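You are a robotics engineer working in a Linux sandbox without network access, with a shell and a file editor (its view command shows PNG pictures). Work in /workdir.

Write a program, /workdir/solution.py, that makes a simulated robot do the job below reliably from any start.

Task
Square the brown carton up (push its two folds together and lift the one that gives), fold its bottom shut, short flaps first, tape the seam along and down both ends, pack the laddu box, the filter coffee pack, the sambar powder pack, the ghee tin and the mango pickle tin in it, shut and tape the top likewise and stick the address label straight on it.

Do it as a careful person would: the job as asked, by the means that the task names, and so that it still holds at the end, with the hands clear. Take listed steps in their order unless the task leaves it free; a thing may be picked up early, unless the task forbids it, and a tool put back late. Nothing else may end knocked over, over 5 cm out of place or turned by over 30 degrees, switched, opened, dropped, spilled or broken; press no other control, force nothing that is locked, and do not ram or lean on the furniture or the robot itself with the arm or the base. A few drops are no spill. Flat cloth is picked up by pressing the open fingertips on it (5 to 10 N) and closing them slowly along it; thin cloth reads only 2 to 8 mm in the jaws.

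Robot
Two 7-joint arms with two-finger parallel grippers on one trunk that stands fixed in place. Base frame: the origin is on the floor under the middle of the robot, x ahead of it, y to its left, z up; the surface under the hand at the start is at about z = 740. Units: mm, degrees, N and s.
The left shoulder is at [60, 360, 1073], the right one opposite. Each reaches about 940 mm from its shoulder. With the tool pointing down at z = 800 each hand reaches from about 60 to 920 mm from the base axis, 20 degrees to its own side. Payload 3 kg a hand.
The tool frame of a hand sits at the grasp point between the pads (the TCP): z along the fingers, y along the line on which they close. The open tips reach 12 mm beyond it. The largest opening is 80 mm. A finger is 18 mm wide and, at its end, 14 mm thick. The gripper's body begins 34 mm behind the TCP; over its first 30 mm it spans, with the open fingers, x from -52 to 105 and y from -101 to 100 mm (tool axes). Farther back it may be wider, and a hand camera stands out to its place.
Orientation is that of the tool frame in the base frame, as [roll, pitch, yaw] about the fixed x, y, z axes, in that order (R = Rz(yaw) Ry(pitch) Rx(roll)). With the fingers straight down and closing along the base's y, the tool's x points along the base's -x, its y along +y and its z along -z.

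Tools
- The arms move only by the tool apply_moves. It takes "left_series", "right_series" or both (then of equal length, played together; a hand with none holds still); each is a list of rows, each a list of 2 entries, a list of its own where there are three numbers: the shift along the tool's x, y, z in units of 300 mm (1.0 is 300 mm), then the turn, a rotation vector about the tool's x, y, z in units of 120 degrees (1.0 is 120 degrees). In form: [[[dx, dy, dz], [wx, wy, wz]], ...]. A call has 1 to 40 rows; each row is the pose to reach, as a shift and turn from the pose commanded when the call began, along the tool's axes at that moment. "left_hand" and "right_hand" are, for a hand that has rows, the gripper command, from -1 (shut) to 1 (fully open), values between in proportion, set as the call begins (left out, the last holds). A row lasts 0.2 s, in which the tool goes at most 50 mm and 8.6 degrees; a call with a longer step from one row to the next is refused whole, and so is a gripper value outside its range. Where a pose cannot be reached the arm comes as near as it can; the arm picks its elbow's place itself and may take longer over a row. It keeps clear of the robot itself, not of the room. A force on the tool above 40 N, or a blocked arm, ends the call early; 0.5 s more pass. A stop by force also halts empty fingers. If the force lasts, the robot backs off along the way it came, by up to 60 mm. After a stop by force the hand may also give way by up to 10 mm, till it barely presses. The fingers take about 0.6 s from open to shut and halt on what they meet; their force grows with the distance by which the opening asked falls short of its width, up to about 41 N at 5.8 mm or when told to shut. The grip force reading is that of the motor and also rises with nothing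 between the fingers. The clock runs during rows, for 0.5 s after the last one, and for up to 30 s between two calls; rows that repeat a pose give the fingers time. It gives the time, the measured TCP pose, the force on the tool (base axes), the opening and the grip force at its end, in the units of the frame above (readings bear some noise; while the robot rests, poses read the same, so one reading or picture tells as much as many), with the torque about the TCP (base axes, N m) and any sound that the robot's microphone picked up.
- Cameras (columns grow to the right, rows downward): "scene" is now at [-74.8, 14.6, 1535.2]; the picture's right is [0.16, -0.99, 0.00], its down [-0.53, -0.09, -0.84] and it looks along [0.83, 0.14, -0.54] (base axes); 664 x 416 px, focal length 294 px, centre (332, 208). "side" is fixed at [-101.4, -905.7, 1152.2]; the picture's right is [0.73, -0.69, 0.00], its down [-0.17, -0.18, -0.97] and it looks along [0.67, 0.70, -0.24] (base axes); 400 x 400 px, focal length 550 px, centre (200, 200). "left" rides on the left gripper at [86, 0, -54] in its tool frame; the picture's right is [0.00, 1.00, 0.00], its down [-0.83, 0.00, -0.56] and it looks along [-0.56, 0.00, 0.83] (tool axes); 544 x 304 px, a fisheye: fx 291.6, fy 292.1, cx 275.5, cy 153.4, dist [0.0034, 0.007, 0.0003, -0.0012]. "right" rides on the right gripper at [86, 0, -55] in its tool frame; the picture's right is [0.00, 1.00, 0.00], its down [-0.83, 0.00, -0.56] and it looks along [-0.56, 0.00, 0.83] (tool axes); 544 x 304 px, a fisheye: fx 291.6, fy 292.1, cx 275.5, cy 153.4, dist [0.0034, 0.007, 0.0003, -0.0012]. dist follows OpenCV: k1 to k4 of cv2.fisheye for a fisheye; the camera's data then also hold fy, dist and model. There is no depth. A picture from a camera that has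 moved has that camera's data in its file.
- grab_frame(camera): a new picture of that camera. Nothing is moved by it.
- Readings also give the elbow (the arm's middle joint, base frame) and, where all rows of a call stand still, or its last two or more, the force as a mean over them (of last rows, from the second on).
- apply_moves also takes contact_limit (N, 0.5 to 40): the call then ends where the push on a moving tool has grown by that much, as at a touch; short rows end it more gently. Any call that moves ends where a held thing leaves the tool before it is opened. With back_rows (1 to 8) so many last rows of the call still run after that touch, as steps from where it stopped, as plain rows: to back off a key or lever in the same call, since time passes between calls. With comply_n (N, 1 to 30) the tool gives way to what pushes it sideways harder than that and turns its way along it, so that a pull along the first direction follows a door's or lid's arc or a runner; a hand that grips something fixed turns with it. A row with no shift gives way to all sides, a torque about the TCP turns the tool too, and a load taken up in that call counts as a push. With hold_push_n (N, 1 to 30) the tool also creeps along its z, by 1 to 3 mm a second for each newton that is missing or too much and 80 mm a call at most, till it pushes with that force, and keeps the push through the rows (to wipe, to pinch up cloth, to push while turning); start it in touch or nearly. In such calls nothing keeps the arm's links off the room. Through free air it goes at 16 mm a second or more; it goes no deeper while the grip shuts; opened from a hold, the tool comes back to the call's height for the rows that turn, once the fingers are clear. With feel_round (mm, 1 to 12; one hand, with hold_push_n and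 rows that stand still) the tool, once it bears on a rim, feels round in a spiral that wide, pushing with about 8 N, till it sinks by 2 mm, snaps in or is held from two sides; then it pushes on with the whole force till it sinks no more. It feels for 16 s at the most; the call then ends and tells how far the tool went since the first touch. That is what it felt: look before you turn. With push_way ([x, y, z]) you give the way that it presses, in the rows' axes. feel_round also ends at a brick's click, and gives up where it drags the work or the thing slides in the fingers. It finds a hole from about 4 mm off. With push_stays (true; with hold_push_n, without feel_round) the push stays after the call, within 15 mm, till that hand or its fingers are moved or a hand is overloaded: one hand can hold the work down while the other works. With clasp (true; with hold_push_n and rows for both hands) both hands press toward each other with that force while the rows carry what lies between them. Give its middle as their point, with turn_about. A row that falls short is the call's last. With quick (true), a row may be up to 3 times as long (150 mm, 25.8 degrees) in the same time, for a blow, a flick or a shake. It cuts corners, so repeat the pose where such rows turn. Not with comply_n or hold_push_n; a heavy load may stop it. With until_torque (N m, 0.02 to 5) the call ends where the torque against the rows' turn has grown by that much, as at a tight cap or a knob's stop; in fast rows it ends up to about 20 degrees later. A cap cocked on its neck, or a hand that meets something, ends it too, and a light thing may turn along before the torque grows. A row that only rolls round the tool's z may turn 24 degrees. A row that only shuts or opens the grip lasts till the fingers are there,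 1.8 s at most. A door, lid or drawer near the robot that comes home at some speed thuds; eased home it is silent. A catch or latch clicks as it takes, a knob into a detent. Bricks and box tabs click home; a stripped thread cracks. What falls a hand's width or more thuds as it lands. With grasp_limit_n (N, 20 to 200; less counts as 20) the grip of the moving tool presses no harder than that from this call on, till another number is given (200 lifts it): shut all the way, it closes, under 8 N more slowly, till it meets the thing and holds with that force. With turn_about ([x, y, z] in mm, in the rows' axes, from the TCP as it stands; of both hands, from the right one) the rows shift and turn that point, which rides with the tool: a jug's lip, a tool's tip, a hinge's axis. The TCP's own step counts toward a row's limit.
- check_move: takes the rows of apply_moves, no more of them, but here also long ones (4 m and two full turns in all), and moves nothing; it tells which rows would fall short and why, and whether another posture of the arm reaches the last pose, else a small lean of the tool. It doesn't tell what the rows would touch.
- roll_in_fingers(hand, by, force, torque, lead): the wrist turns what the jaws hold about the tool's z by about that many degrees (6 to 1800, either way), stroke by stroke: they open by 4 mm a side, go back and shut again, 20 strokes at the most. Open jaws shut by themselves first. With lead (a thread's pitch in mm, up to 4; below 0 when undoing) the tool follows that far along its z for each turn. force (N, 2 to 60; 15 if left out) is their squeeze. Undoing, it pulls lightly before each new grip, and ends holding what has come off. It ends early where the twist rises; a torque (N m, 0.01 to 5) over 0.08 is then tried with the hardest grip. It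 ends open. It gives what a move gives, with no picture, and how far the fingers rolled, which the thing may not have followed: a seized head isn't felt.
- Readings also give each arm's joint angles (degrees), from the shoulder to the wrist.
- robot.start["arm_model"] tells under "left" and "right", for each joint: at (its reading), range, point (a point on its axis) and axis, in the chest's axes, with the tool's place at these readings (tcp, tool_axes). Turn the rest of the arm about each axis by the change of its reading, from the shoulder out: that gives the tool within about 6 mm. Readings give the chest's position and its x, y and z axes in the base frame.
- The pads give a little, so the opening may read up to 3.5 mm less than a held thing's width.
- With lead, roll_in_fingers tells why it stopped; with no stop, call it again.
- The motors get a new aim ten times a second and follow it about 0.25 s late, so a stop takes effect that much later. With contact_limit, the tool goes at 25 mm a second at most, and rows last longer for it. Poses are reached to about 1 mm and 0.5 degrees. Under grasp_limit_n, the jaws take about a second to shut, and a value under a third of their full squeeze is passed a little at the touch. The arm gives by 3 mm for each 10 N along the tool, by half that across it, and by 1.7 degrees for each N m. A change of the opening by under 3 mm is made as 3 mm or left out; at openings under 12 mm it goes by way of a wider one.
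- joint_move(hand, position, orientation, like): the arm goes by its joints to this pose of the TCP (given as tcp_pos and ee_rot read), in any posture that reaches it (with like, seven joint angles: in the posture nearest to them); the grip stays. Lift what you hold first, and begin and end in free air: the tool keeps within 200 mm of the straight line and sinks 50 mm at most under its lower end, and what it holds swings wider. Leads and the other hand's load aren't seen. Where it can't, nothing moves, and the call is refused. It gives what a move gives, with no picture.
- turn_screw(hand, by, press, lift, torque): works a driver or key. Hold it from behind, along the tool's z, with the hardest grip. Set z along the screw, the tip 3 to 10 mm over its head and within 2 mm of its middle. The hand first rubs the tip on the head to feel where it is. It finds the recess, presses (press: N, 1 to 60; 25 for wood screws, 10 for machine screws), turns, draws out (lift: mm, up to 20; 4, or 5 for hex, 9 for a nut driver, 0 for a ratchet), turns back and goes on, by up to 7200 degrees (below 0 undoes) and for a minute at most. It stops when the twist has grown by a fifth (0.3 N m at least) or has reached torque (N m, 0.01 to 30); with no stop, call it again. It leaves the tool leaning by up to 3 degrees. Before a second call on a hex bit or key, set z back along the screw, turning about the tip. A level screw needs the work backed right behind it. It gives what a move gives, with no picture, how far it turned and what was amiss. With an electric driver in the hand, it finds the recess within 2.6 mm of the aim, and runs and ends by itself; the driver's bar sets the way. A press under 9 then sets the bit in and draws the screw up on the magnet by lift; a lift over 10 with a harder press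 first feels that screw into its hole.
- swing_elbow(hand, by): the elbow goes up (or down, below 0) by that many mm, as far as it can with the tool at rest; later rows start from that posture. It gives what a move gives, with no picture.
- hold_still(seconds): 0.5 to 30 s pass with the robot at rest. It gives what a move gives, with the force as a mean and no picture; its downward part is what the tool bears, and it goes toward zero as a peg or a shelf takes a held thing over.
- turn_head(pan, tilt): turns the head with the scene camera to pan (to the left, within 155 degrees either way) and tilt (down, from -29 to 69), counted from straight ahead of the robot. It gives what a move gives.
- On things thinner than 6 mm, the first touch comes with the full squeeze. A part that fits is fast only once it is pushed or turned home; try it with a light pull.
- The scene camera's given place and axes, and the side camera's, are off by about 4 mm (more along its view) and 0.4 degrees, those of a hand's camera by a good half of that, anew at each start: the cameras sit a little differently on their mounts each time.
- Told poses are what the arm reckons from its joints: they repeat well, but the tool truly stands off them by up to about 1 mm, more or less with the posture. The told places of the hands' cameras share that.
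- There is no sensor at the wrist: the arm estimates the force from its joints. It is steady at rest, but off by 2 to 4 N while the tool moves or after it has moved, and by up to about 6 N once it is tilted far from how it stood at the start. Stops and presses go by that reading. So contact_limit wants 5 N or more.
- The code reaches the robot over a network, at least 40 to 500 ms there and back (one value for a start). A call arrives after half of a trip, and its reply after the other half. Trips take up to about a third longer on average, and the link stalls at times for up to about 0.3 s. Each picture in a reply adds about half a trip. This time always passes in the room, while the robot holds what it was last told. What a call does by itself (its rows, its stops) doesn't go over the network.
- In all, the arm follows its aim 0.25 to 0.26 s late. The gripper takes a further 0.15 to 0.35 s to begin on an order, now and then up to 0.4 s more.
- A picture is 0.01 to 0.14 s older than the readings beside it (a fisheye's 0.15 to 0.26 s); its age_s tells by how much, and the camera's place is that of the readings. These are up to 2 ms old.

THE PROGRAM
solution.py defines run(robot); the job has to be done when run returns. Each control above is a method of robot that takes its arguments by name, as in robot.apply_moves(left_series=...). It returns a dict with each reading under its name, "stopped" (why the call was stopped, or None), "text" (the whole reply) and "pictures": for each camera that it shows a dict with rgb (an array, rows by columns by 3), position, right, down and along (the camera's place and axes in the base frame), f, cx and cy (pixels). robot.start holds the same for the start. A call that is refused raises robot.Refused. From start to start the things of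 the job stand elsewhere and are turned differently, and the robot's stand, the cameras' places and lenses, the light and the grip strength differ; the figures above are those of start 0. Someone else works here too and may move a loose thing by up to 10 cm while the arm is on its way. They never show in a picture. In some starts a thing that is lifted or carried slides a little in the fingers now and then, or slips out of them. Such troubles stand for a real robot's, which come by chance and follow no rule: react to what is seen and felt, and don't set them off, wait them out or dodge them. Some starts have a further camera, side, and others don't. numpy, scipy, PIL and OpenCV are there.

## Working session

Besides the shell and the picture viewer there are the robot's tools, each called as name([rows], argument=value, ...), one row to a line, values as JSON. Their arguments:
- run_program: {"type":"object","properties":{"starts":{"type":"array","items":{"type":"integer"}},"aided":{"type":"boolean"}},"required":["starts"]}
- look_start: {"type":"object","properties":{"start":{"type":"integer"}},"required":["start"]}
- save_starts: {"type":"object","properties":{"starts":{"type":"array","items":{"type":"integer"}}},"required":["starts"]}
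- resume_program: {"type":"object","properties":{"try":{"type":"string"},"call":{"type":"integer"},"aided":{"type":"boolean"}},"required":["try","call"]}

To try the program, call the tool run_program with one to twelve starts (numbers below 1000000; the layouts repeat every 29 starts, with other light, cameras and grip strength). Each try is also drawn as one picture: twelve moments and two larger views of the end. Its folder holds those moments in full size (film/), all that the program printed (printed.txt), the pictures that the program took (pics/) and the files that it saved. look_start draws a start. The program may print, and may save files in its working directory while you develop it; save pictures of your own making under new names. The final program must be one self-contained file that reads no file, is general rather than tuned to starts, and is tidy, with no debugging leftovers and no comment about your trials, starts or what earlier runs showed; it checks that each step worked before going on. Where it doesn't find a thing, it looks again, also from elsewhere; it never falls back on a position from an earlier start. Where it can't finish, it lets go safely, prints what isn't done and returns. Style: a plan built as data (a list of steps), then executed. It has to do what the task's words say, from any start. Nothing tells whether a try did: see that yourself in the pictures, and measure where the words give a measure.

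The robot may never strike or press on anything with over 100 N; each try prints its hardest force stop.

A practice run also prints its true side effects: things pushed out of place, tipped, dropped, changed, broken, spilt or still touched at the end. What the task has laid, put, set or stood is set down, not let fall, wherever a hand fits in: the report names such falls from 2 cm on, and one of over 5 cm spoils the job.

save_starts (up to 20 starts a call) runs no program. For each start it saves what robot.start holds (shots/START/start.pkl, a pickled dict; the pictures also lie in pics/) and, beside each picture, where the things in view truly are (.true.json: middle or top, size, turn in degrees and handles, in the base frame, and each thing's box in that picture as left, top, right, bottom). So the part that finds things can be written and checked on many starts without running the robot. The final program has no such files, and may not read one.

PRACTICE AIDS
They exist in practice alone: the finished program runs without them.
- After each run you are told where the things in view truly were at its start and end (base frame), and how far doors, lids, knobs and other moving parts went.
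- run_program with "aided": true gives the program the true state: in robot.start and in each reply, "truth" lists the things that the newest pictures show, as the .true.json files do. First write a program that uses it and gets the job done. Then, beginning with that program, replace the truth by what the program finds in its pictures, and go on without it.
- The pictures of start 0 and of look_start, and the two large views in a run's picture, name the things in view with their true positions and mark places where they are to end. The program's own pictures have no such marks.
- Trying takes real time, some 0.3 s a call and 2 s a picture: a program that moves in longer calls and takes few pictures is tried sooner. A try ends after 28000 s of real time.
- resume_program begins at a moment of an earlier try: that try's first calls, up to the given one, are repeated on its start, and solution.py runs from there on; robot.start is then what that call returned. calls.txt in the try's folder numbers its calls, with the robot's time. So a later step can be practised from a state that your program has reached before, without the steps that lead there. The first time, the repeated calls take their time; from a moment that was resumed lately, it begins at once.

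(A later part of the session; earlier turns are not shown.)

View /workdir/v/a.png

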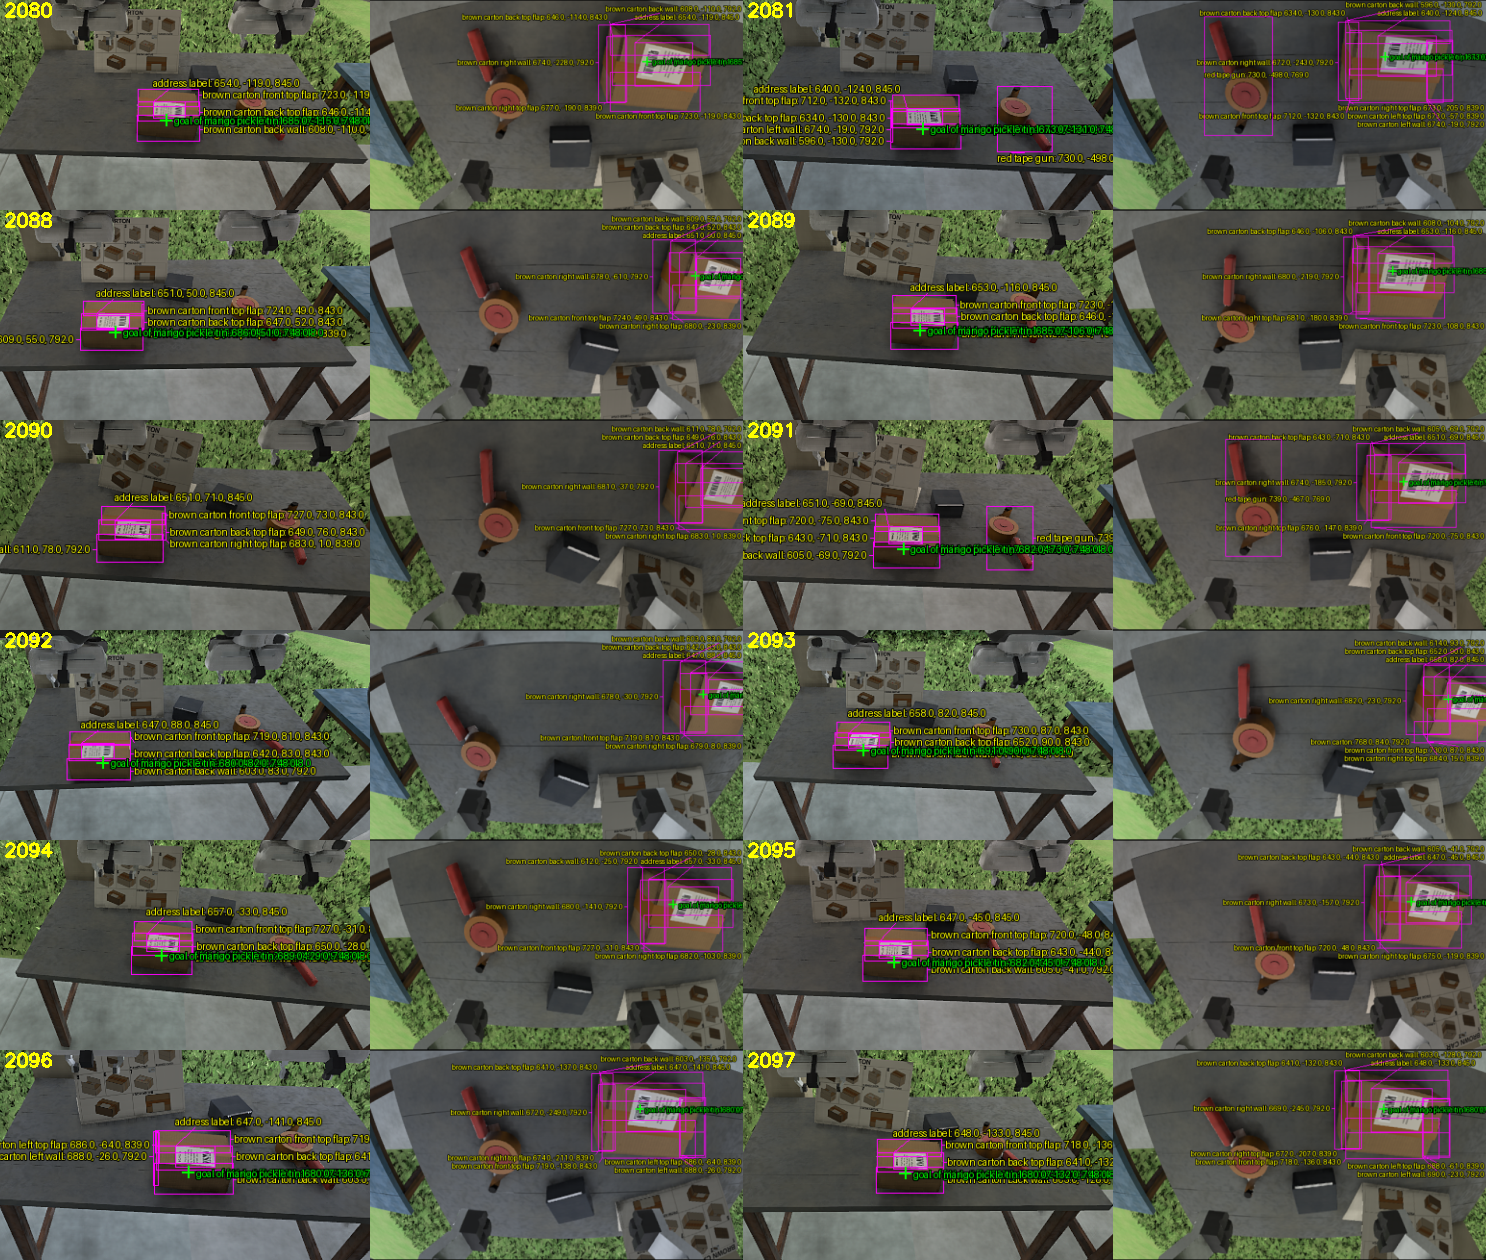

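View /workdir/v/t1.png

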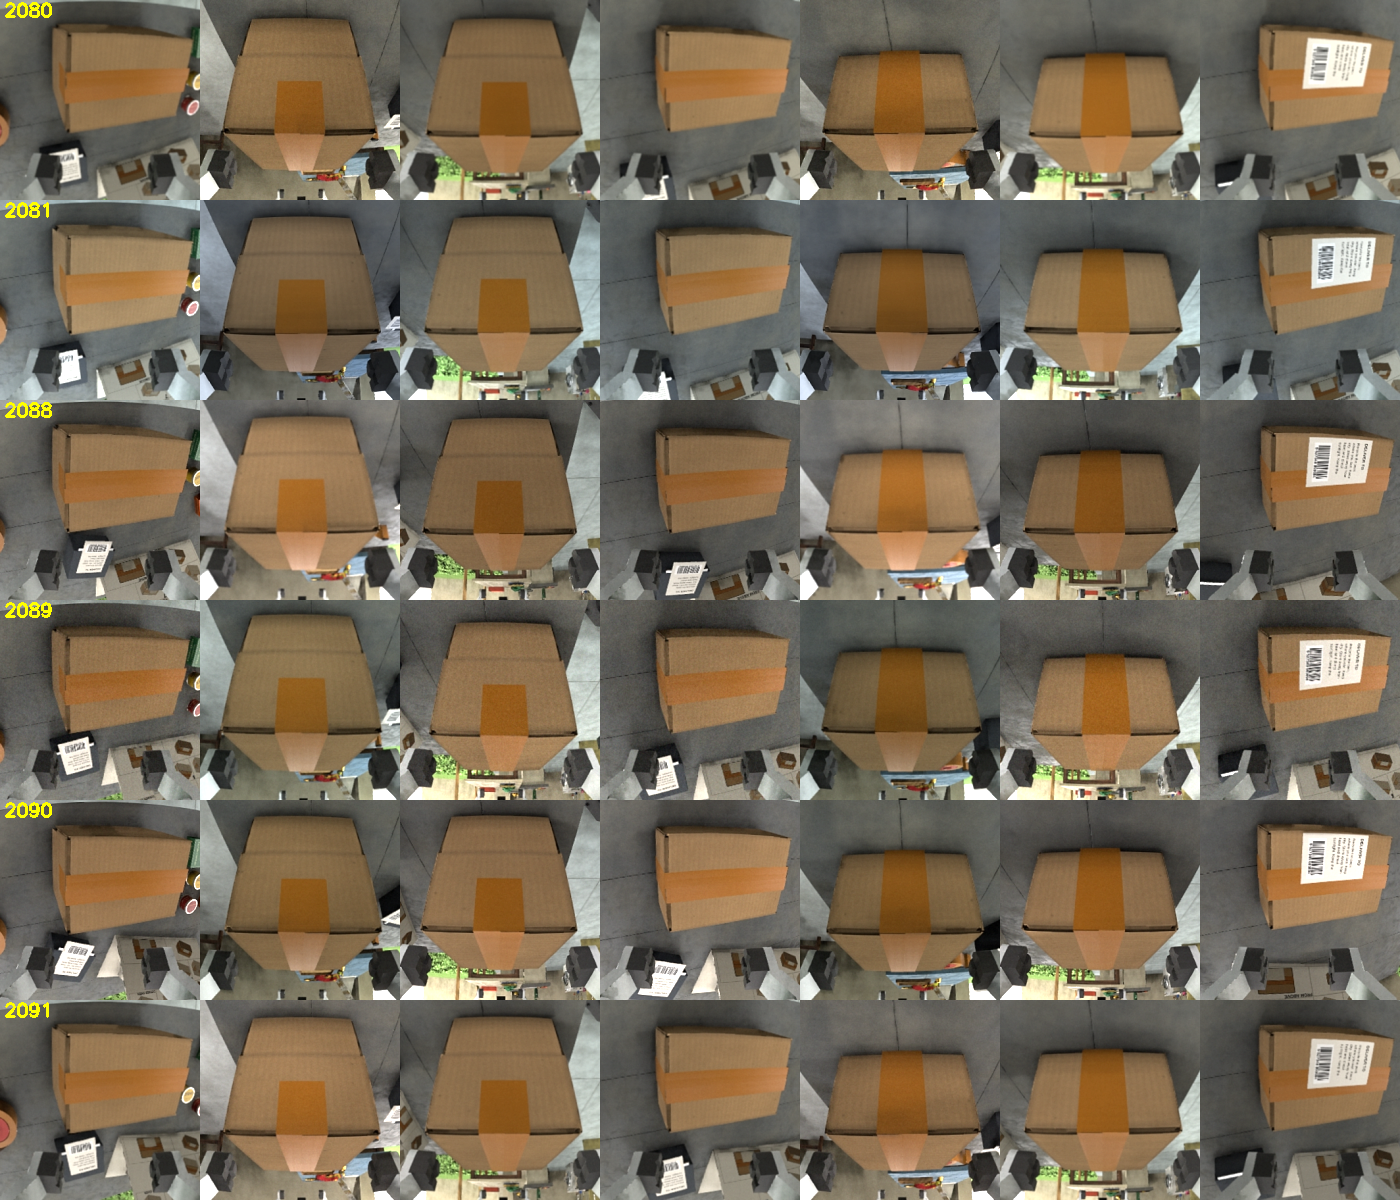

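View /workdir/v/t2.png

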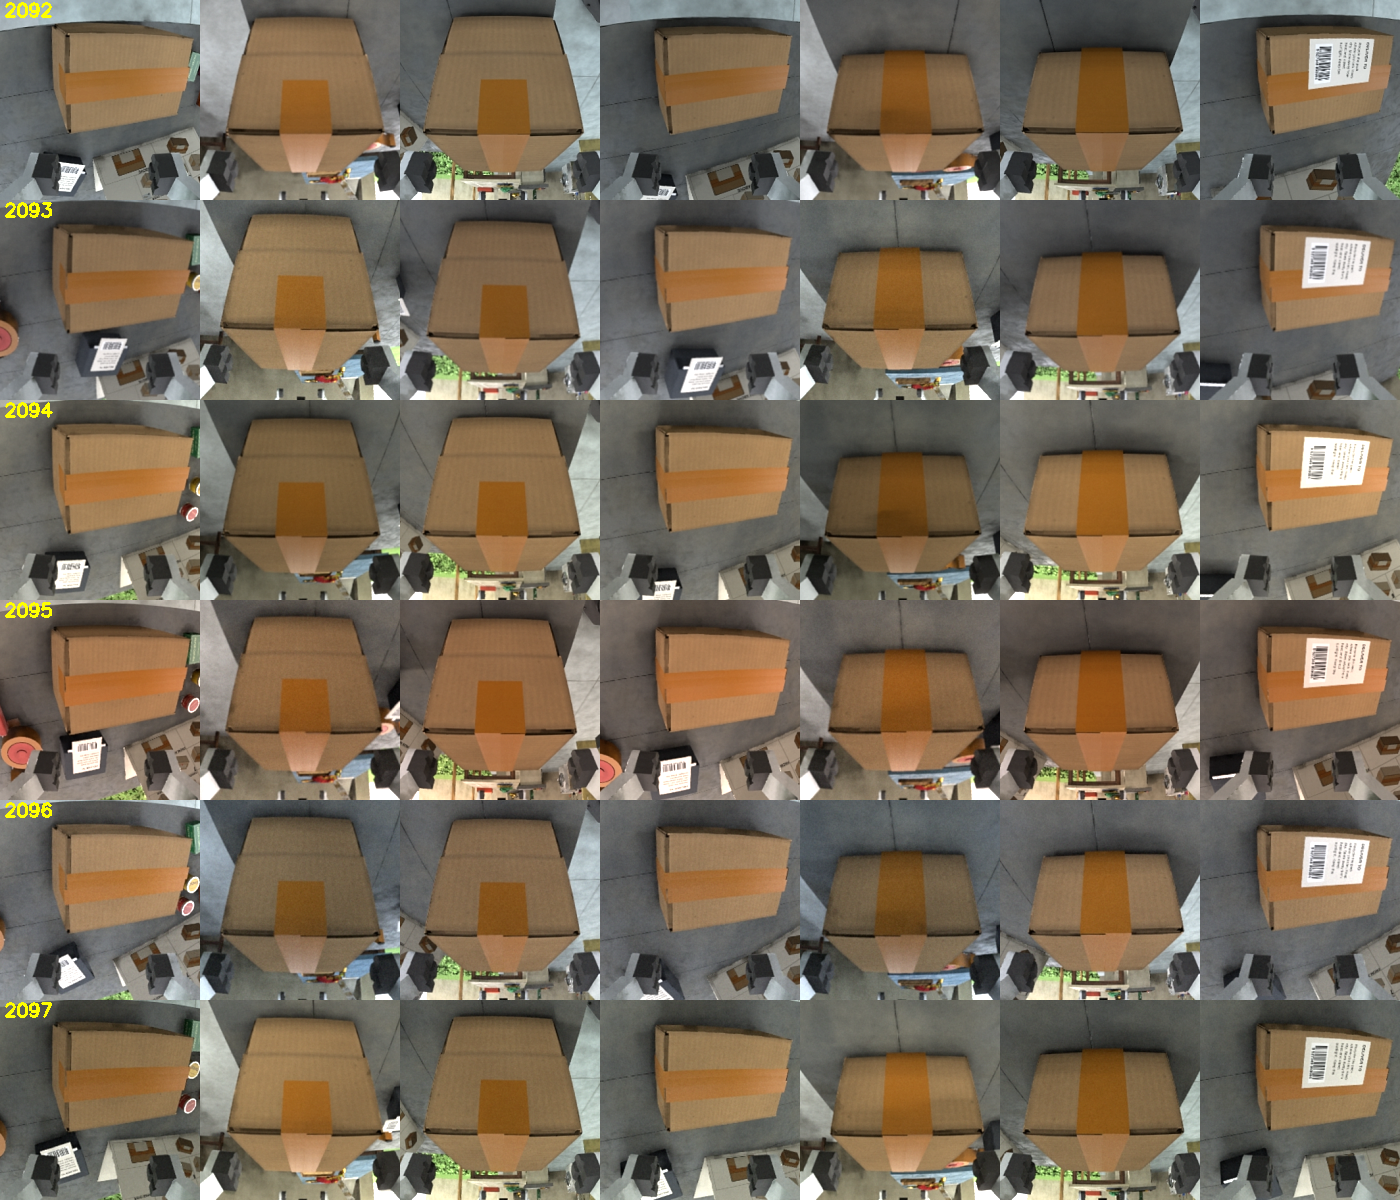

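run_program(starts=[2098,2099,2100,2101,2102,2103,2104,2105,2106,2107,2108,2109], aided=false)

```text
start 2098: the program ran to its end; ended at 854 s after 382 calls; force stops 0; side effects: none; picture: runs/160_start2098/film.png
truly, at the start (base frame, mm): brown carton middle [719.0, -102.0, 742.0], turned -111.0 degrees; laddu box middle [612.0, 208.0, 757.0], turned 2.0 degrees; brown carton inside top [677.0, -86.0, 818.0], turned -111.0 degrees; filter coffee pack middle [662.0, 105.0, 758.0], turned -2.0 degrees; sambar powder pack middle [751.0, 249.0, 755.0], turned 13.0 degrees; ghee tin middle [760.0, 123.0, 760.0], turned -94.0 degrees; mango pickle tin middle [834.0, 119.0, 760.0], turned -91.0 degrees; address label middle [914.0, -265.0, 815.0], turned -106.0 degrees; brown carton right bottom flap middle [574.0, -245.0, 744.0], turned to -0.0 degrees (shut 90.0, open 0.0); brown carton back bottom flap middle [583.0, -211.0, 751.0], turned to 0.0 degrees (shut 90.0, open 0.0); brown carton back wall middle [666.0, -242.0, 751.0], turned to 178.0 degrees (shut 90.0, open 0.0); brown carton front bottom flap middle [636.0, -71.0, 742.0], turned to 0.0 degrees (shut 90.0, open 0.0); brown carton back top flap middle [749.0, -274.0, 751.0], turned to 0.0 degrees (shut 90.0, open 0.0); brown carton left bottom flap middle [652.0, -39.0, 748.0], turned to 0.0 degrees (shut 90.0, open 0.0); brown carton left wall middle [731.0, -69.0, 748.0], turned to 2.0 degrees (shut 90.0, open 0.0); brown carton front top flap middle [802.0, -133.0, 742.0], turned to 0.0 degrees (shut 90.0, open 0.0)
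truly, at the end (base frame, mm): brown carton middle [769.0, 0.0, 792.0], turned -95.0 degrees; laddu box middle [703.0, -40.0, 765.0], turned -4.0 degrees; brown carton inside top [693.0, 7.0, 748.0], turned -95.0 degrees; filter coffee pack middle [709.0, 46.0, 765.0], turned -4.0 degrees; sambar powder pack middle [708.0, 43.0, 798.0], turned -4.0 degrees; ghee tin middle [669.0, -35.0, 802.0], turned -85.0 degrees; mango pickle tin middle [729.0, -39.0, 802.0], turned -83.0 degrees; address label middle [662.0, 2.0, 845.0], turned -5.0 degrees; brown carton left top flap middle [700.0, 79.0, 839.0], turned to 89.9 degrees (shut 90.0, open 0.0); brown carton back top flap middle [654.0, 8.0, 843.0], turned to 90.2 degrees (shut 90.0, open 0.0); brown carton front top flap middle [731.0, 4.0, 843.0], turned to 90.2 degrees (shut 90.0, open 0.0); brown carton left wall middle [702.0, 117.0, 792.0], turned to 88.9 degrees (shut 90.0, open 0.0); brown carton back wall middle [616.0, 11.0, 792.0], turned to 91.1 degrees (shut 90.0, open 0.0); brown carton right top flap middle [686.0, -68.0, 839.0], turned to 89.9 degrees (shut 90.0, open 0.0); brown carton left bottom flap middle [700.0, 79.0, 745.0], turned to 89.7 degrees (shut 90.0, open 0.0); brown carton back bottom flap middle [654.0, 8.0, 742.0], turned to 90.0 degrees (shut 90.0, open 0.0)
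truly, parts that move: brown carton right bottom flap turns from 90 (shut) to 0 (open) degrees: -0 at the start, -0.1 to 135.4 on the way, 89.7 at the end; brown carton back bottom flap turns from 90 (shut) to 0 (open) degrees: 0 at the start, -0.4 to 90.3 on the way, 90 at the end; brown carton back wall turns from 90 (shut) to 0 (open) degrees: 178 at the start, 45 to 178 on the way, 91.1 at the end; brown carton front bottom flap turns from 90 (shut) to 0 (open) degrees: 0 at the start, 0 to 90.3 on the way, 90 at the end; brown carton back top flap turns from 90 (shut) to 0 (open) degrees: 0 at the start, -100.7 to 90.3 on the way, 90.2 at the end; brown carton left bottom flap turns from 90 (shut) to 0 (open) degrees: 0 at the start, 0 to 139.6 on the way, 89.7 at the end; brown carton left wall turns from 90 (shut) to 0 (open) degrees: 2 at the start, 2 to 135 on the way, 88.9 at the end; brown carton front top flap turns from 90 (shut) to 0 (open) degrees: 0 at the start, -101.2 to 90.3 on the way, 90.2 at the end
The carton is packed, taped and labelled.

start 2099: the program ran to its end; ended at 923 s after 379 calls; force stops 0; side effects: none; picture: runs/160_start2099/film.png
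truly, at the start (base frame, mm): brown carton middle [711.0, -82.0, 742.0], turned -100.0 degrees; laddu box middle [632.0, 244.0, 757.0], turned -22.0 degrees; brown carton inside top [667.0, -75.0, 818.0], turned -100.0 degrees; filter coffee pack middle [650.0, 126.0, 758.0], turned 24.0 degrees; sambar powder pack middle [850.0, 185.0, 755.0], turned -13.0 degrees; ghee tin middle [764.0, 86.0, 760.0], turned -91.0 degrees; mango pickle tin middle [842.0, 85.0, 760.0], turned -111.0 degrees; address label middle [929.0, -324.0, 815.0], turned -76.0 degrees; brown carton back bottom flap middle [598.0, -215.0, 751.0], turned to 0.0 degrees (shut 90.0, open 0.0); brown carton right bottom flap middle [596.0, -250.0, 744.0], turned to -0.0 degrees (shut 90.0, open 0.0); brown carton back wall middle [686.0, -230.0, 751.0], turned to 178.0 degrees (shut 90.0, open 0.0); brown carton right wall middle [680.0, -265.0, 744.0], turned to 2.0 degrees (shut 90.0, open 0.0); brown carton front bottom flap middle [624.0, -67.0, 742.0], turned to 0.0 degrees (shut 90.0, open 0.0); brown carton left bottom flap middle [634.0, -33.0, 748.0], turned to 0.0 degrees (shut 90.0, open 0.0); brown carton right top flap middle [763.0, -279.0, 744.0], turned to -0.0 degrees (shut 90.0, open 0.0); brown carton back top flap middle [773.0, -245.0, 751.0], turned to 0.0 degrees (shut 90.0, open 0.0)
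truly, at the end (base frame, mm): brown carton middle [757.0, -140.0, 792.0], turned -94.0 degrees; laddu box middle [687.0, -179.0, 765.0], turned -3.0 degrees; brown carton inside top [681.0, -135.0, 748.0], turned -94.0 degrees; filter coffee pack middle [693.0, -94.0, 765.0], turned -3.0 degrees; sambar powder pack middle [693.0, -95.0, 798.0], turned -2.0 degrees; ghee tin middle [655.0, -175.0, 802.0], turned -80.0 degrees; mango pickle tin middle [715.0, -177.0, 802.0], turned -100.0 degrees; address label middle [648.0, -139.0, 845.0], turned -5.0 degrees; brown carton right top flap middle [674.0, -210.0, 839.0], turned to 89.9 degrees (shut 90.0, open 0.0); brown carton back top flap middle [642.0, -136.0, 843.0], turned to 90.2 degrees (shut 90.0, open 0.0); brown carton right wall middle [672.0, -248.0, 792.0], turned to 88.5 degrees (shut 90.0, open 0.0); brown carton left top flap middle [687.0, -63.0, 839.0], turned to 89.9 degrees (shut 90.0, open 0.0); brown carton front top flap middle [719.0, -138.0, 843.0], turned to 90.2 degrees (shut 90.0, open 0.0); brown carton left wall middle [688.0, -25.0, 792.0], turned to 88.5 degrees (shut 90.0, open 0.0); brown carton back wall middle [604.0, -133.0, 792.0], turned to 91.5 degrees (shut 90.0, open 0.0); brown carton right bottom flap middle [674.0, -210.0, 745.0], turned to 89.7 degrees (shut 90.0, open 0.0)
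truly, parts that move: brown carton back bottom flap turns from 90 (shut) to 0 (open) degrees: 0 at the start, -0.1 to 90.3 on the way, 90 at the end; brown carton right bottom flap turns from 90 (shut) to 0 (open) degrees: -0 at the start, -0.1 to 137.5 on the way, 89.7 at the end; brown carton back wall turns from 90 (shut) to 0 (open) degrees: 178 at the start, 45 to 178 on the way, 91.5 at the end; brown carton right wall turns from 90 (shut) to 0 (open) degrees: 2 at the start, 2 to 135 on the way, 88.5 at the end; brown carton front bottom flap turns from 90 (shut) to 0 (open) degrees: 0 at the start, 0 to 90.3 on the way, 90 at the end; brown carton left bottom flap turns from 90 (shut) to 0 (open) degrees: 0 at the start, 0 to 137 on the way, 89.7 at the end; brown carton right top flap turns from 90 (shut) to 0 (open) degrees: -0 at the start, -103.7 to 101.7 on the way, 89.9 at the end; brown carton back top flap turns from 90 (shut) to 0 (open) degrees: 0 at the start, -100.9 to 90.3 on the way, 90.2 at the end
The carton is packed, taped and labelled.

start 2100: the program ran to its end; ended at 156 s after 88 calls; force stops 0; side effects: none; picture: runs/160_start2100/film.png
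truly, at the start (base frame, mm): brown carton middle [729.0, -115.0, 742.0], turned -104.0 degrees; laddu box middle [624.0, 279.0, 757.0], turned -32.0 degrees; brown carton inside top [686.0, -104.0, 818.0], turned -104.0 degrees; filter coffee pack middle [612.0, 155.0, 758.0], turned -26.0 degrees; sambar powder pack middle [771.0, 253.0, 755.0], turned -9.0 degrees; ghee tin middle [762.0, 81.0, 760.0], turned -83.0 degrees; mango pickle tin middle [854.0, 137.0, 760.0], turned -76.0 degrees; address label middle [891.0, -285.0, 815.0], turned -95.0 degrees; brown carton back bottom flap middle [606.0, -239.0, 751.0], turned to 0.0 degrees (shut 90.0, open 0.0); brown carton right bottom flap middle [601.0, -274.0, 744.0], turned to -0.0 degrees (shut 90.0, open 0.0); brown carton back wall middle [692.0, -260.0, 751.0], turned to 178.0 degrees (shut 90.0, open 0.0); brown carton front bottom flap middle [643.0, -93.0, 742.0], turned to 0.0 degrees (shut 90.0, open 0.0); brown carton left bottom flap middle [655.0, -60.0, 748.0], turned to 0.0 degrees (shut 90.0, open 0.0); brown carton left wall middle [737.0, -81.0, 748.0], turned to 2.0 degrees (shut 90.0, open 0.0); brown carton back top flap middle [779.0, -282.0, 751.0], turned to 0.0 degrees (shut 90.0, open 0.0); brown carton front top flap middle [815.0, -136.0, 742.0], turned to 0.0 degrees (shut 90.0, open 0.0)
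truly, at the end (base frame, mm): brown carton middle [748.0, -185.0, 775.0], turned -95.0 degrees; laddu box middle [624.0, 279.0, 757.0], turned -32.0 degrees; brown carton inside top [704.0, -159.0, 847.0], turned -95.0 degrees; filter coffee pack middle [612.0, 155.0, 758.0], turned -26.0 degrees; sambar powder pack middle [771.0, 253.0, 755.0], turned -9.0 degrees; ghee tin middle [753.0, 95.0, 760.0], turned -82.0 degrees; mango pickle tin middle [854.0, 137.0, 760.0], turned -76.0 degrees; address label middle [891.0, -285.0, 815.0], turned -95.0 degrees; brown carton right bottom flap middle [651.0, -283.0, 882.0], turned to 1.4 degrees (shut 90.0, open 0.0); brown carton back bottom flap middle [655.0, -177.0, 926.0], turned to 0.5 degrees (shut 90.0, open 0.0); brown carton right wall middle [736.0, -292.0, 884.0], turned to 72.6 degrees (shut 90.0, open 0.0); brown carton back wall middle [744.0, -185.0, 929.0], turned to 107.4 degrees (shut 90.0, open 0.0); brown carton right top flap middle [820.0, -299.0, 887.0], turned to -0.5 degrees (shut 90.0, open 0.0); brown carton back top flap middle [832.0, -192.0, 931.0], turned to 0.0 degrees (shut 90.0, open 0.0); brown carton left bottom flap middle [672.0, -72.0, 817.0], turned to 1.4 degrees (shut 90.0, open 0.0); brown carton front bottom flap middle [660.0, -177.0, 773.0], turned to 1.0 degrees (shut 90.0, open 0.0)
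truly, parts that move: brown carton back bottom flap turns from 90 (shut) to 0 (open) degrees: 0 at the start, 0 to 0.5 on the way, 0.5 at the end; brown carton right bottom flap turns from 90 (shut) to 0 (open) degrees: -0 at the start, -0.1 to 2.4 on the way, 1.4 at the end; brown carton back wall turns from 90 (shut) to 0 (open) degrees: 178 at the start, 45 to 178 on the way, 107.4 at the end; brown carton front bottom flap turns from 90 (shut) to 0 (open) degrees: 0 at the start, 0 to 1 on the way, 1 at the end; brown carton left bottom flap turns from 90 (shut) to 0 (open) degrees: 0 at the start, 0 to 4.1 on the way, 1.4 at the end; brown carton left wall turns from 90 (shut) to 0 (open) degrees: 2 at the start, 2 to 135 on the way, 72.6 at the end; brown carton back top flap turns from 90 (shut) to 0 (open) degrees: 0 at the start, 0 to 0 on the way, 0 at the end; brown carton front top flap turns from 90 (shut) to 0 (open) degrees: 0 at the start, 0 to 0 on the way, 0 at the end
Trouble in 'stand the carton bottom up': the carton does not stand bottom up
Trouble in 'stand the carton bottom up': the carton is not to be seen at its place
Not done: stand the carton bottom up; fold the bottom shut; tape the bottom; turn the carton upright; spread the top flaps; pack the laddu box; pack the filter coffee pack; pack the sambar powder pack; pack the ghee tin; pack the mango pickle tin; draw the carton to the left; fold the top shut; tape the top; stick the label on; press the label down

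start 2101: the program ran to its end; ended at 1450 s after 643 calls; force stops 0; side effects: none; picture: runs/160_start2101/film.png
truly, at the start (base frame, mm): brown carton middle [650.0, -264.0, 742.0], turned -65.0 degrees; laddu box middle [649.0, 27.0, 757.0], turned 18.0 degrees; brown carton inside top [610.0, -283.0, 818.0], turned -65.0 degrees; filter coffee pack middle [606.0, -88.0, 758.0], turned -13.0 degrees; sambar powder pack middle [790.0, 79.0, 755.0], turned -3.0 degrees; ghee tin middle [768.0, -72.0, 760.0], turned -116.0 degrees; mango pickle tin middle [887.0, -29.0, 760.0], turned -111.0 degrees; address label middle [914.0, -450.0, 815.0], turned -103.0 degrees; brown carton front bottom flap middle [570.0, -302.0, 742.0], turned to 0.0 degrees (shut 90.0, open 0.0); brown carton left bottom flap middle [558.0, -269.0, 748.0], turned to 0.0 degrees (shut 90.0, open 0.0); brown carton back bottom flap middle [634.0, -438.0, 751.0], turned to 0.0 degrees (shut 90.0, open 0.0); brown carton right bottom flap middle [653.0, -468.0, 744.0], turned to -0.0 degrees (shut 90.0, open 0.0); brown carton left wall middle [635.0, -232.0, 748.0], turned to 2.0 degrees (shut 90.0, open 0.0); brown carton back wall middle [714.0, -399.0, 751.0], turned to 178.0 degrees (shut 90.0, open 0.0); brown carton left top flap middle [712.0, -196.0, 748.0], turned to 0.0 degrees (shut 90.0, open 0.0); brown carton front top flap middle [730.0, -226.0, 742.0], turned to 0.0 degrees (shut 90.0, open 0.0)
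truly, at the end (base frame, mm): brown carton middle [754.0, -141.0, 792.0], turned -92.0 degrees; laddu box middle [680.0, -181.0, 765.0], turned -1.0 degrees; brown carton inside top [677.0, -138.0, 748.0], turned -92.0 degrees; filter coffee pack middle [686.0, -96.0, 765.0], turned -1.0 degrees; sambar powder pack middle [686.0, -98.0, 798.0], turned -2.0 degrees; ghee tin middle [651.0, -176.0, 802.0], turned -92.0 degrees; mango pickle tin middle [710.0, -179.0, 802.0], turned -87.0 degrees; address label middle [644.0, -139.0, 845.0], turned -3.0 degrees; brown carton right top flap middle [674.0, -211.0, 839.0], turned to 89.9 degrees (shut 90.0, open 0.0); brown carton back top flap middle [638.0, -136.0, 843.0], turned to 90.2 degrees (shut 90.0, open 0.0); brown carton left top flap middle [680.0, -64.0, 839.0], turned to 89.9 degrees (shut 90.0, open 0.0); brown carton right wall middle [672.0, -250.0, 792.0], turned to 89.8 degrees (shut 90.0, open 0.0); brown carton front top flap middle [716.0, -139.0, 843.0], turned to 90.2 degrees (shut 90.0, open 0.0); brown carton left wall middle [682.0, -26.0, 792.0], turned to 89.8 degrees (shut 90.0, open 0.0); brown carton back wall middle [600.0, -135.0, 792.0], turned to 90.2 degrees (shut 90.0, open 0.0); brown carton right bottom flap middle [674.0, -211.0, 745.0], turned to 89.7 degrees (shut 90.0, open 0.0)
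truly, parts that move: brown carton front bottom flap turns from 90 (shut) to 0 (open) degrees: 0 at the start, 0 to 90.3 on the way, 90 at the end; brown carton left bottom flap turns from 90 (shut) to 0 (open) degrees: 0 at the start, 0 to 143.4 on the way, 89.7 at the end; brown carton back bottom flap turns from 90 (shut) to 0 (open) degrees: 0 at the start, 0 to 90.3 on the way, 90 at the end; brown carton right bottom flap turns from 90 (shut) to 0 (open) degrees: -0 at the start, -0.1 to 130.6 on the way, 89.7 at the end; brown carton left wall turns from 90 (shut) to 0 (open) degrees: 2 at the start, 2 to 135 on the way, 89.8 at the end; brown carton back wall turns from 90 (shut) to 0 (open) degrees: 178 at the start, 45 to 178 on the way, 90.2 at the end; brown carton left top flap turns from 90 (shut) to 0 (open) degrees: 0 at the start, -103.5 to 102.2 on the way, 89.9 at the end; brown carton front top flap turns from 90 (shut) to 0 (open) degrees: 0 at the start, -101.3 to 90.3 on the way, 90.2 at the end
Trouble in 'clear the work area': the arm stopped: stopped in row 5 (left hand): the held thing left the tool; the commanded pose is now the measured one
Trouble in 'tape the bottom': the tape gun has shifted in the fingers
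Trouble in 'tape the bottom': the arm stopped: stopped in row 21 (right hand): the held thing left the tool; the commanded pose is now the measured one
Trouble in 'pack the laddu box': the arm stopped: stopped in row 1 (left hand): the held thing left the tool; the commanded pose is now the measured one
The carton is packed, taped and labelled.

start 2102: the program ran to its end; ended at 950 s after 405 calls; force stops 1, the hardest at 40 N; side effects: none; picture: runs/160_start2102/film.png
truly, at the start (base frame, mm): brown carton middle [656.0, -82.0, 742.0], turned -74.0 degrees; laddu box middle [638.0, 293.0, 757.0], turned 16.0 degrees; brown carton inside top [614.0, -94.0, 818.0], turned -74.0 degrees; filter coffee pack middle [636.0, 132.0, 758.0], turned -25.0 degrees; sambar powder pack middle [809.0, 205.0, 755.0], turned -29.0 degrees; ghee tin middle [756.0, 110.0, 760.0], turned -92.0 degrees; mango pickle tin middle [831.0, 88.0, 760.0], turned -93.0 degrees; address label middle [946.0, -286.0, 815.0], turned -92.0 degrees; brown carton back bottom flap middle [612.0, -250.0, 751.0], turned to 0.0 degrees (shut 90.0, open 0.0); brown carton back wall middle [697.0, -226.0, 751.0], turned to 178.0 degrees (shut 90.0, open 0.0); brown carton front bottom flap middle [571.0, -106.0, 742.0], turned to 0.0 degrees (shut 90.0, open 0.0); brown carton left bottom flap middle [565.0, -71.0, 748.0], turned to 0.0 degrees (shut 90.0, open 0.0); brown carton left wall middle [647.0, -48.0, 748.0], turned to 2.0 degrees (shut 90.0, open 0.0); brown carton back top flap middle [783.0, -202.0, 751.0], turned to 0.0 degrees (shut 90.0, open 0.0); brown carton front top flap middle [742.0, -57.0, 742.0], turned to 0.0 degrees (shut 90.0, open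 0.0); brown carton left top flap middle [729.0, -25.0, 748.0], turned to 0.0 degrees (shut 90.0, open 0.0)
truly, at the end (base frame, mm): brown carton middle [757.0, -98.0, 792.0], turned -95.0 degrees; laddu box middle [684.0, -138.0, 765.0], turned -4.0 degrees; brown carton inside top [681.0, -91.0, 748.0], turned -95.0 degrees; filter coffee pack middle [691.0, -53.0, 765.0], turned -5.0 degrees; sambar powder pack middle [691.0, -54.0, 798.0], turned -5.0 degrees; ghee tin middle [653.0, -133.0, 802.0], turned -81.0 degrees; mango pickle tin middle [711.0, -139.0, 802.0], turned -84.0 degrees; address label middle [646.0, -86.0, 845.0], turned -6.0 degrees; brown carton left top flap middle [687.0, -18.0, 839.0], turned to 89.9 degrees (shut 90.0, open 0.0); brown carton right top flap middle [673.0, -165.0, 839.0], turned to 89.9 degrees (shut 90.0, open 0.0); brown carton back top flap middle [642.0, -89.0, 843.0], turned to 90.2 degrees (shut 90.0, open 0.0); brown carton left wall middle [691.0, 20.0, 792.0], turned to 89.3 degrees (shut 90.0, open 0.0); brown carton right wall middle [670.0, -203.0, 792.0], turned to 89.3 degrees (shut 90.0, open 0.0); brown carton front top flap middle [719.0, -95.0, 843.0], turned to 90.2 degrees (shut 90.0, open 0.0); brown carton back wall middle [604.0, -86.0, 792.0], turned to 90.7 degrees (shut 90.0, open 0.0); brown carton left bottom flap middle [687.0, -18.0, 745.0], turned to 89.7 degrees (shut 90.0, open 0.0)
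truly, parts that move: brown carton back bottom flap turns from 90 (shut) to 0 (open) degrees: 0 at the start, 0 to 90.3 on the way, 90 at the end; brown carton back wall turns from 90 (shut) to 0 (open) degrees: 178 at the start, 45 to 178 on the way, 90.7 at the end; brown carton front bottom flap turns from 90 (shut) to 0 (open) degrees: 0 at the start, 0 to 90.3 on the way, 90 at the end; brown carton left bottom flap turns from 90 (shut) to 0 (open) degrees: 0 at the start, 0 to 137.9 on the way, 89.7 at the end; brown carton left wall turns from 90 (shut) to 0 (open) degrees: 2 at the start, 2 to 135 on the way, 89.3 at the end; brown carton back top flap turns from 90 (shut) to 0 (open) degrees: 0 at the start, -100.5 to 90.3 on the way, 90.2 at the end; brown carton front top flap turns from 90 (shut) to 0 (open) degrees: 0 at the start, -101.1 to 90.3 on the way, 90.2 at the end; brown carton left top flap turns from 90 (shut) to 0 (open) degrees: 0 at the start, -103.7 to 103.2 on the way, 89.9 at the end
Trouble in 'stick the label on': the arm stopped: stopped in row 3 (right hand): the force on the tool passed its limit at 40 N (the readings are from after the stop); the commanded pose is now the measured one
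The carton is packed, taped and labelled.

start 2103: the program ran to its end; ended at 956 s after 382 calls; force stops 0; side effects: none; picture: runs/160_start2103/film.png
truly, at the start (base frame, mm): brown carton middle [715.0, -65.0, 742.0], turned -90.0 degrees; laddu box middle [630.0, 240.0, 757.0], turned 2.0 degrees; brown carton inside top [670.0, -65.0, 818.0], turned -90.0 degrees; filter coffee pack middle [630.0, 130.0, 758.0], turned 2.0 degrees; sambar powder pack middle [775.0, 240.0, 755.0], turned 2.0 degrees; ghee tin middle [755.0, 135.0, 760.0], turned -90.0 degrees; mango pickle tin middle [850.0, 135.0, 760.0], turned -90.0 degrees; address label middle [920.0, -310.0, 815.0], turned -90.0 degrees; brown carton back bottom flap middle [626.0, -215.0, 751.0], turned to 0.0 degrees (shut 90.0, open 0.0); brown carton right bottom flap middle [630.0, -250.0, 744.0], turned to -0.0 degrees (shut 90.0, open 0.0); brown carton back wall middle [715.0, -215.0, 751.0], turned to 178.0 degrees (shut 90.0, open 0.0); brown carton right wall middle [715.0, -250.0, 744.0], turned to 2.0 degrees (shut 90.0, open 0.0); brown carton front bottom flap middle [626.0, -65.0, 742.0], turned to 0.0 degrees (shut 90.0, open 0.0); brown carton back top flap middle [804.0, -215.0, 751.0], turned to 0.0 degrees (shut 90.0, open 0.0); brown carton left bottom flap middle [630.0, -30.0, 748.0], turned to 0.0 degrees (shut 90.0, open 0.0); brown carton left wall middle [715.0, -30.0, 748.0], turned to 2.0 degrees (shut 90.0, open 0.0)
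truly, at the end (base frame, mm): brown carton middle [751.0, -123.0, 792.0], turned -94.0 degrees; laddu box middle [676.0, -164.0, 765.0], turned -3.0 degrees; brown carton inside top [674.0, -118.0, 748.0], turned -94.0 degrees; filter coffee pack middle [682.0, -79.0, 765.0], turned -3.0 degrees; sambar powder pack middle [681.0, -80.0, 798.0], turned -3.0 degrees; ghee tin middle [647.0, -158.0, 802.0], turned -79.0 degrees; mango pickle tin middle [704.0, -161.0, 802.0], turned -82.0 degrees; address label middle [638.0, -121.0, 845.0], turned -3.0 degrees; brown carton right top flap middle [669.0, -193.0, 839.0], turned to 89.7 degrees (shut 90.0, open 0.0); brown carton left top flap middle [679.0, -46.0, 839.0], turned to 89.7 degrees (shut 90.0, open 0.0); brown carton right wall middle [667.0, -231.0, 792.0], turned to 89.2 degrees (shut 90.0, open 0.0); brown carton back top flap middle [635.0, -118.0, 843.0], turned to 90.0 degrees (shut 90.0, open 0.0); brown carton left wall middle [681.0, -8.0, 792.0], turned to 89.2 degrees (shut 90.0, open 0.0); brown carton front top flap middle [713.0, -121.0, 843.0], turned to 89.9 degrees (shut 90.0, open 0.0); brown carton back wall middle [597.0, -115.0, 792.0], turned to 90.8 degrees (shut 90.0, open 0.0); brown carton right bottom flap middle [669.0, -193.0, 745.0], turned to 89.7 degrees (shut 90.0, open 0.0)
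truly, parts that move: brown carton back bottom flap turns from 90 (shut) to 0 (open) degrees: 0 at the start, 0 to 90.3 on the way, 90 at the end; brown carton right bottom flap turns from 90 (shut) to 0 (open) degrees: -0 at the start, -0.1 to 137.1 on the way, 89.7 at the end; brown carton back wall turns from 90 (shut) to 0 (open) degrees: 178 at the start, 45 to 178 on the way, 90.8 at the end; brown carton right wall turns from 90 (shut) to 0 (open) degrees: 2 at the start, 2 to 135 on the way, 89.2 at the end; brown carton front bottom flap turns from 90 (shut) to 0 (open) degrees: 0 at the start, 0 to 90.3 on the way, 90 at the end; brown carton back top flap turns from 90 (shut) to 0 (open) degrees: 0 at the start, -100.6 to 90 on the way, 90 at the end; brown carton left bottom flap turns from 90 (shut) to 0 (open) degrees: 0 at the start, 0 to 137.7 on the way, 89.7 at the end; brown carton left wall turns from 90 (shut) to 0 (open) degrees: 2 at the start, 2 to 135 on the way, 89.2 at the end
The carton is packed, taped and labelled.

start 2104: the program ran to its end; ended at 1876 s after 740 calls; force stops 2, the hardest at 40 N; side effects: none; picture: runs/160_start2104/film.png
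truly, at the start (base frame, mm): brown carton middle [715.0, -65.0, 742.0], turned -90.0 degrees; laddu box middle [630.0, 240.0, 757.0], turned 2.0 degrees; brown carton inside top [670.0, -65.0, 818.0], turned -90.0 degrees; filter coffee pack middle [630.0, 130.0, 758.0], turned 2.0 degrees; sambar powder pack middle [775.0, 240.0, 755.0], turned 2.0 degrees; ghee tin middle [755.0, 135.0, 760.0], turned -90.0 degrees; mango pickle tin middle [850.0, 135.0, 760.0], turned -90.0 degrees; address label middle [920.0, -310.0, 815.0], turned -90.0 degrees; brown carton back bottom flap middle [626.0, -215.0, 751.0], turned to 0.0 degrees (shut 90.0, open 0.0); brown carton right bottom flap middle [630.0, -250.0, 744.0], turned to -0.0 degrees (shut 90.0, open 0.0); brown carton back wall middle [715.0, -215.0, 751.0], turned to 178.0 degrees (shut 90.0, open 0.0); brown carton right wall middle [715.0, -251.0, 744.0], turned to 2.0 degrees (shut 90.0, open 0.0); brown carton front bottom flap middle [626.0, -65.0, 742.0], turned to 0.0 degrees (shut 90.0, open 0.0); brown carton left bottom flap middle [630.0, -30.0, 748.0], turned to 0.0 degrees (shut 90.0, open 0.0); brown carton back top flap middle [804.0, -215.0, 751.0], turned to 0.0 degrees (shut 90.0, open 0.0); brown carton left wall middle [715.0, -30.0, 748.0], turned to 2.0 degrees (shut 90.0, open 0.0)
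truly, at the end (base frame, mm): brown carton middle [753.0, -129.0, 792.0], turned -95.0 degrees; laddu box middle [681.0, -169.0, 765.0], turned -4.0 degrees; brown carton inside top [677.0, -123.0, 748.0], turned -95.0 degrees; filter coffee pack middle [686.0, -82.0, 765.0], turned -4.0 degrees; sambar powder pack middle [685.0, -87.0, 798.0], turned -4.0 degrees; ghee tin middle [650.0, -164.0, 802.0], turned -80.0 degrees; mango pickle tin middle [708.0, -166.0, 802.0], turned -81.0 degrees; address label middle [642.0, -118.0, 845.0], turned -5.0 degrees; brown carton right top flap middle [670.0, -198.0, 839.0], turned to 89.9 degrees (shut 90.0, open 0.0); brown carton left top flap middle [683.0, -51.0, 839.0], turned to 89.9 degrees (shut 90.0, open 0.0); brown carton back top flap middle [638.0, -122.0, 843.0], turned to 90.2 degrees (shut 90.0, open 0.0); brown carton right wall middle [668.0, -236.0, 792.0], turned to 88.9 degrees (shut 90.0, open 0.0); brown carton front top flap middle [715.0, -126.0, 843.0], turned to 90.2 degrees (shut 90.0, open 0.0); brown carton left wall middle [685.0, -13.0, 792.0], turned to 88.9 degrees (shut 90.0, open 0.0); brown carton back wall middle [600.0, -119.0, 792.0], turned to 91.1 degrees (shut 90.0, open 0.0); brown carton right bottom flap middle [670.0, -198.0, 745.0], turned to 89.7 degrees (shut 90.0, open 0.0)
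truly, parts that move: brown carton back bottom flap turns from 90 (shut) to 0 (open) degrees: 0 at the start, 0 to 90.3 on the way, 90 at the end; brown carton right bottom flap turns from 90 (shut) to 0 (open) degrees: -0 at the start, -0.1 to 139.9 on the way, 89.7 at the end; brown carton back wall turns from 90 (shut) to 0 (open) degrees: 178 at the start, 45 to 178 on the way, 91.1 at the end; brown carton right wall turns from 90 (shut) to 0 (open) degrees: 2 at the start, 2 to 135 on the way, 88.9 at the end; brown carton front bottom flap turns from 90 (shut) to 0 (open) degrees: 0 at the start, 0 to 90.3 on the way, 90 at the end; brown carton left bottom flap turns from 90 (shut) to 0 (open) degrees: 0 at the start, 0 to 134.2 on the way, 89.7 at the end; brown carton back top flap turns from 90 (shut) to 0 (open) degrees: 0 at the start, -100.2 to 90.3 on the way, 90.2 at the end; brown carton left wall turns from 90 (shut) to 0 (open) degrees: 2 at the start, 2 to 135 on the way, 88.9 at the end
Trouble in 'tape the bottom': the arm stopped: stopped in row 20 (right hand): the held thing left the tool; the commanded pose is now the measured one
Trouble in 'tape the bottom': the arm stopped: stopped in row 18 (right hand): the held thing left the tool; the commanded pose is now the measured one
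Trouble in 'tape the bottom': the arm stopped: stopped in row 23 (right hand): the held thing left the tool; the commanded pose is now the measured one
Trouble in 'tape the top': the arm stopped: stopped in row 8 (right hand): the held thing left the tool; the commanded pose is now the measured one
Trouble in 'tape the top': the arm stopped: stopped in row 20 (right hand): the held thing left the tool; the commanded pose is now the measured one
The carton is packed, taped and labelled.

start 2105: the program ran to its end; ended at 874 s after 382 calls; force stops 0; side effects: none; picture: runs/160_start2105/film.png
truly, at the start (base frame, mm): brown carton middle [715.0, -65.0, 742.0], turned -90.0 degrees; laddu box middle [630.0, 240.0, 757.0], turned 2.0 degrees; brown carton inside top [670.0, -65.0, 818.0], turned -90.0 degrees; filter coffee pack middle [630.0, 130.0, 758.0], turned 2.0 degrees; sambar powder pack middle [775.0, 240.0, 755.0], turned 2.0 degrees; ghee tin middle [755.0, 135.0, 760.0], turned -90.0 degrees; mango pickle tin middle [850.0, 135.0, 760.0], turned -90.0 degrees; address label middle [920.0, -310.0, 815.0], turned -90.0 degrees; brown carton back bottom flap middle [626.0, -215.0, 751.0], turned to 0.0 degrees (shut 90.0, open 0.0); brown carton right bottom flap middle [630.0, -250.0, 744.0], turned to -0.0 degrees (shut 90.0, open 0.0); brown carton back wall middle [715.0, -215.0, 751.0], turned to 178.0 degrees (shut 90.0, open 0.0); brown carton front bottom flap middle [626.0, -65.0, 742.0], turned to 0.0 degrees (shut 90.0, open 0.0); brown carton left bottom flap middle [630.0, -30.0, 748.0], turned to 0.0 degrees (shut 90.0, open 0.0); brown carton back top flap middle [804.0, -215.0, 751.0], turned to 0.0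 degrees (shut 90.0, open 0.0); brown carton left wall middle [715.0, -30.0, 748.0], turned to 2.0 degrees (shut 90.0, open 0.0); brown carton front top flap middle [804.0, -65.0, 742.0], turned to 0.0 degrees (shut 90.0, open 0.0)
truly, at the end (base frame, mm): brown carton middle [760.0, -129.0, 792.0], turned -95.0 degrees; laddu box middle [690.0, -167.0, 765.0], turned -5.0 degrees; brown carton inside top [683.0, -123.0, 748.0], turned -95.0 degrees; filter coffee pack middle [696.0, -81.0, 765.0], turned -5.0 degrees; sambar powder pack middle [698.0, -83.0, 798.0], turned -5.0 degrees; ghee tin middle [661.0, -160.0, 802.0], turned -81.0 degrees; mango pickle tin middle [718.0, -164.0, 802.0], turned -85.0 degrees; address label middle [651.0, -126.0, 845.0], turned -5.0 degrees; brown carton right top flap middle [677.0, -197.0, 839.0], turned to 89.7 degrees (shut 90.0, open 0.0); brown carton left top flap middle [689.0, -50.0, 839.0], turned to 89.7 degrees (shut 90.0, open 0.0); brown carton right wall middle [673.0, -235.0, 792.0], turned to 89.5 degrees (shut 90.0, open 0.0); brown carton back top flap middle [644.0, -121.0, 843.0], turned to 90.0 degrees (shut 90.0, open 0.0); brown carton front top flap middle [722.0, -126.0, 843.0], turned to 90.0 degrees (shut 90.0, open 0.0); brown carton left wall middle [692.0, -12.0, 792.0], turned to 89.5 degrees (shut 90.0, open 0.0); brown carton back wall middle [606.0, -117.0, 792.0], turned to 90.5 degrees (shut 90.0, open 0.0); brown carton right bottom flap middle [677.0, -197.0, 745.0], turned to 89.7 degrees (shut 90.0, open 0.0)
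truly, parts that move: brown carton back bottom flap turns from 90 (shut) to 0 (open) degrees: 0 at the start, 0 to 90.3 on the way, 90 at the end; brown carton right bottom flap turns from 90 (shut) to 0 (open) degrees: -0 at the start, -0.1 to 130.6 on the way, 89.7 at the end; brown carton back wall turns from 90 (shut) to 0 (open) degrees: 178 at the start, 45 to 178 on the way, 90.5 at the end; brown carton front bottom flap turns from 90 (shut) to 0 (open) degrees: 0 at the start, 0 to 90.3 on the way, 90 at the end; brown carton left bottom flap turns from 90 (shut) to 0 (open) degrees: 0 at the start, 0 to 144.3 on the way, 89.7 at the end; brown carton back top flap turns from 90 (shut) to 0 (open) degrees: 0 at the start, -101.4 to 90.1 on the way, 90 at the end; brown carton left wall turns from 90 (shut) to 0 (open) degrees: 2 at the start, 2 to 135 on the way, 89.5 at the end; brown carton front top flap turns from 90 (shut) to 0 (open) degrees: 0 at the start, -101.2 to 90.1 on the way, 90 at the end
The carton is packed, taped and labelled.

start 2106: the program ran to its end; ended at 913 s after 403 calls; force stops 0; side effects: none; picture: runs/160_start2106/film.png
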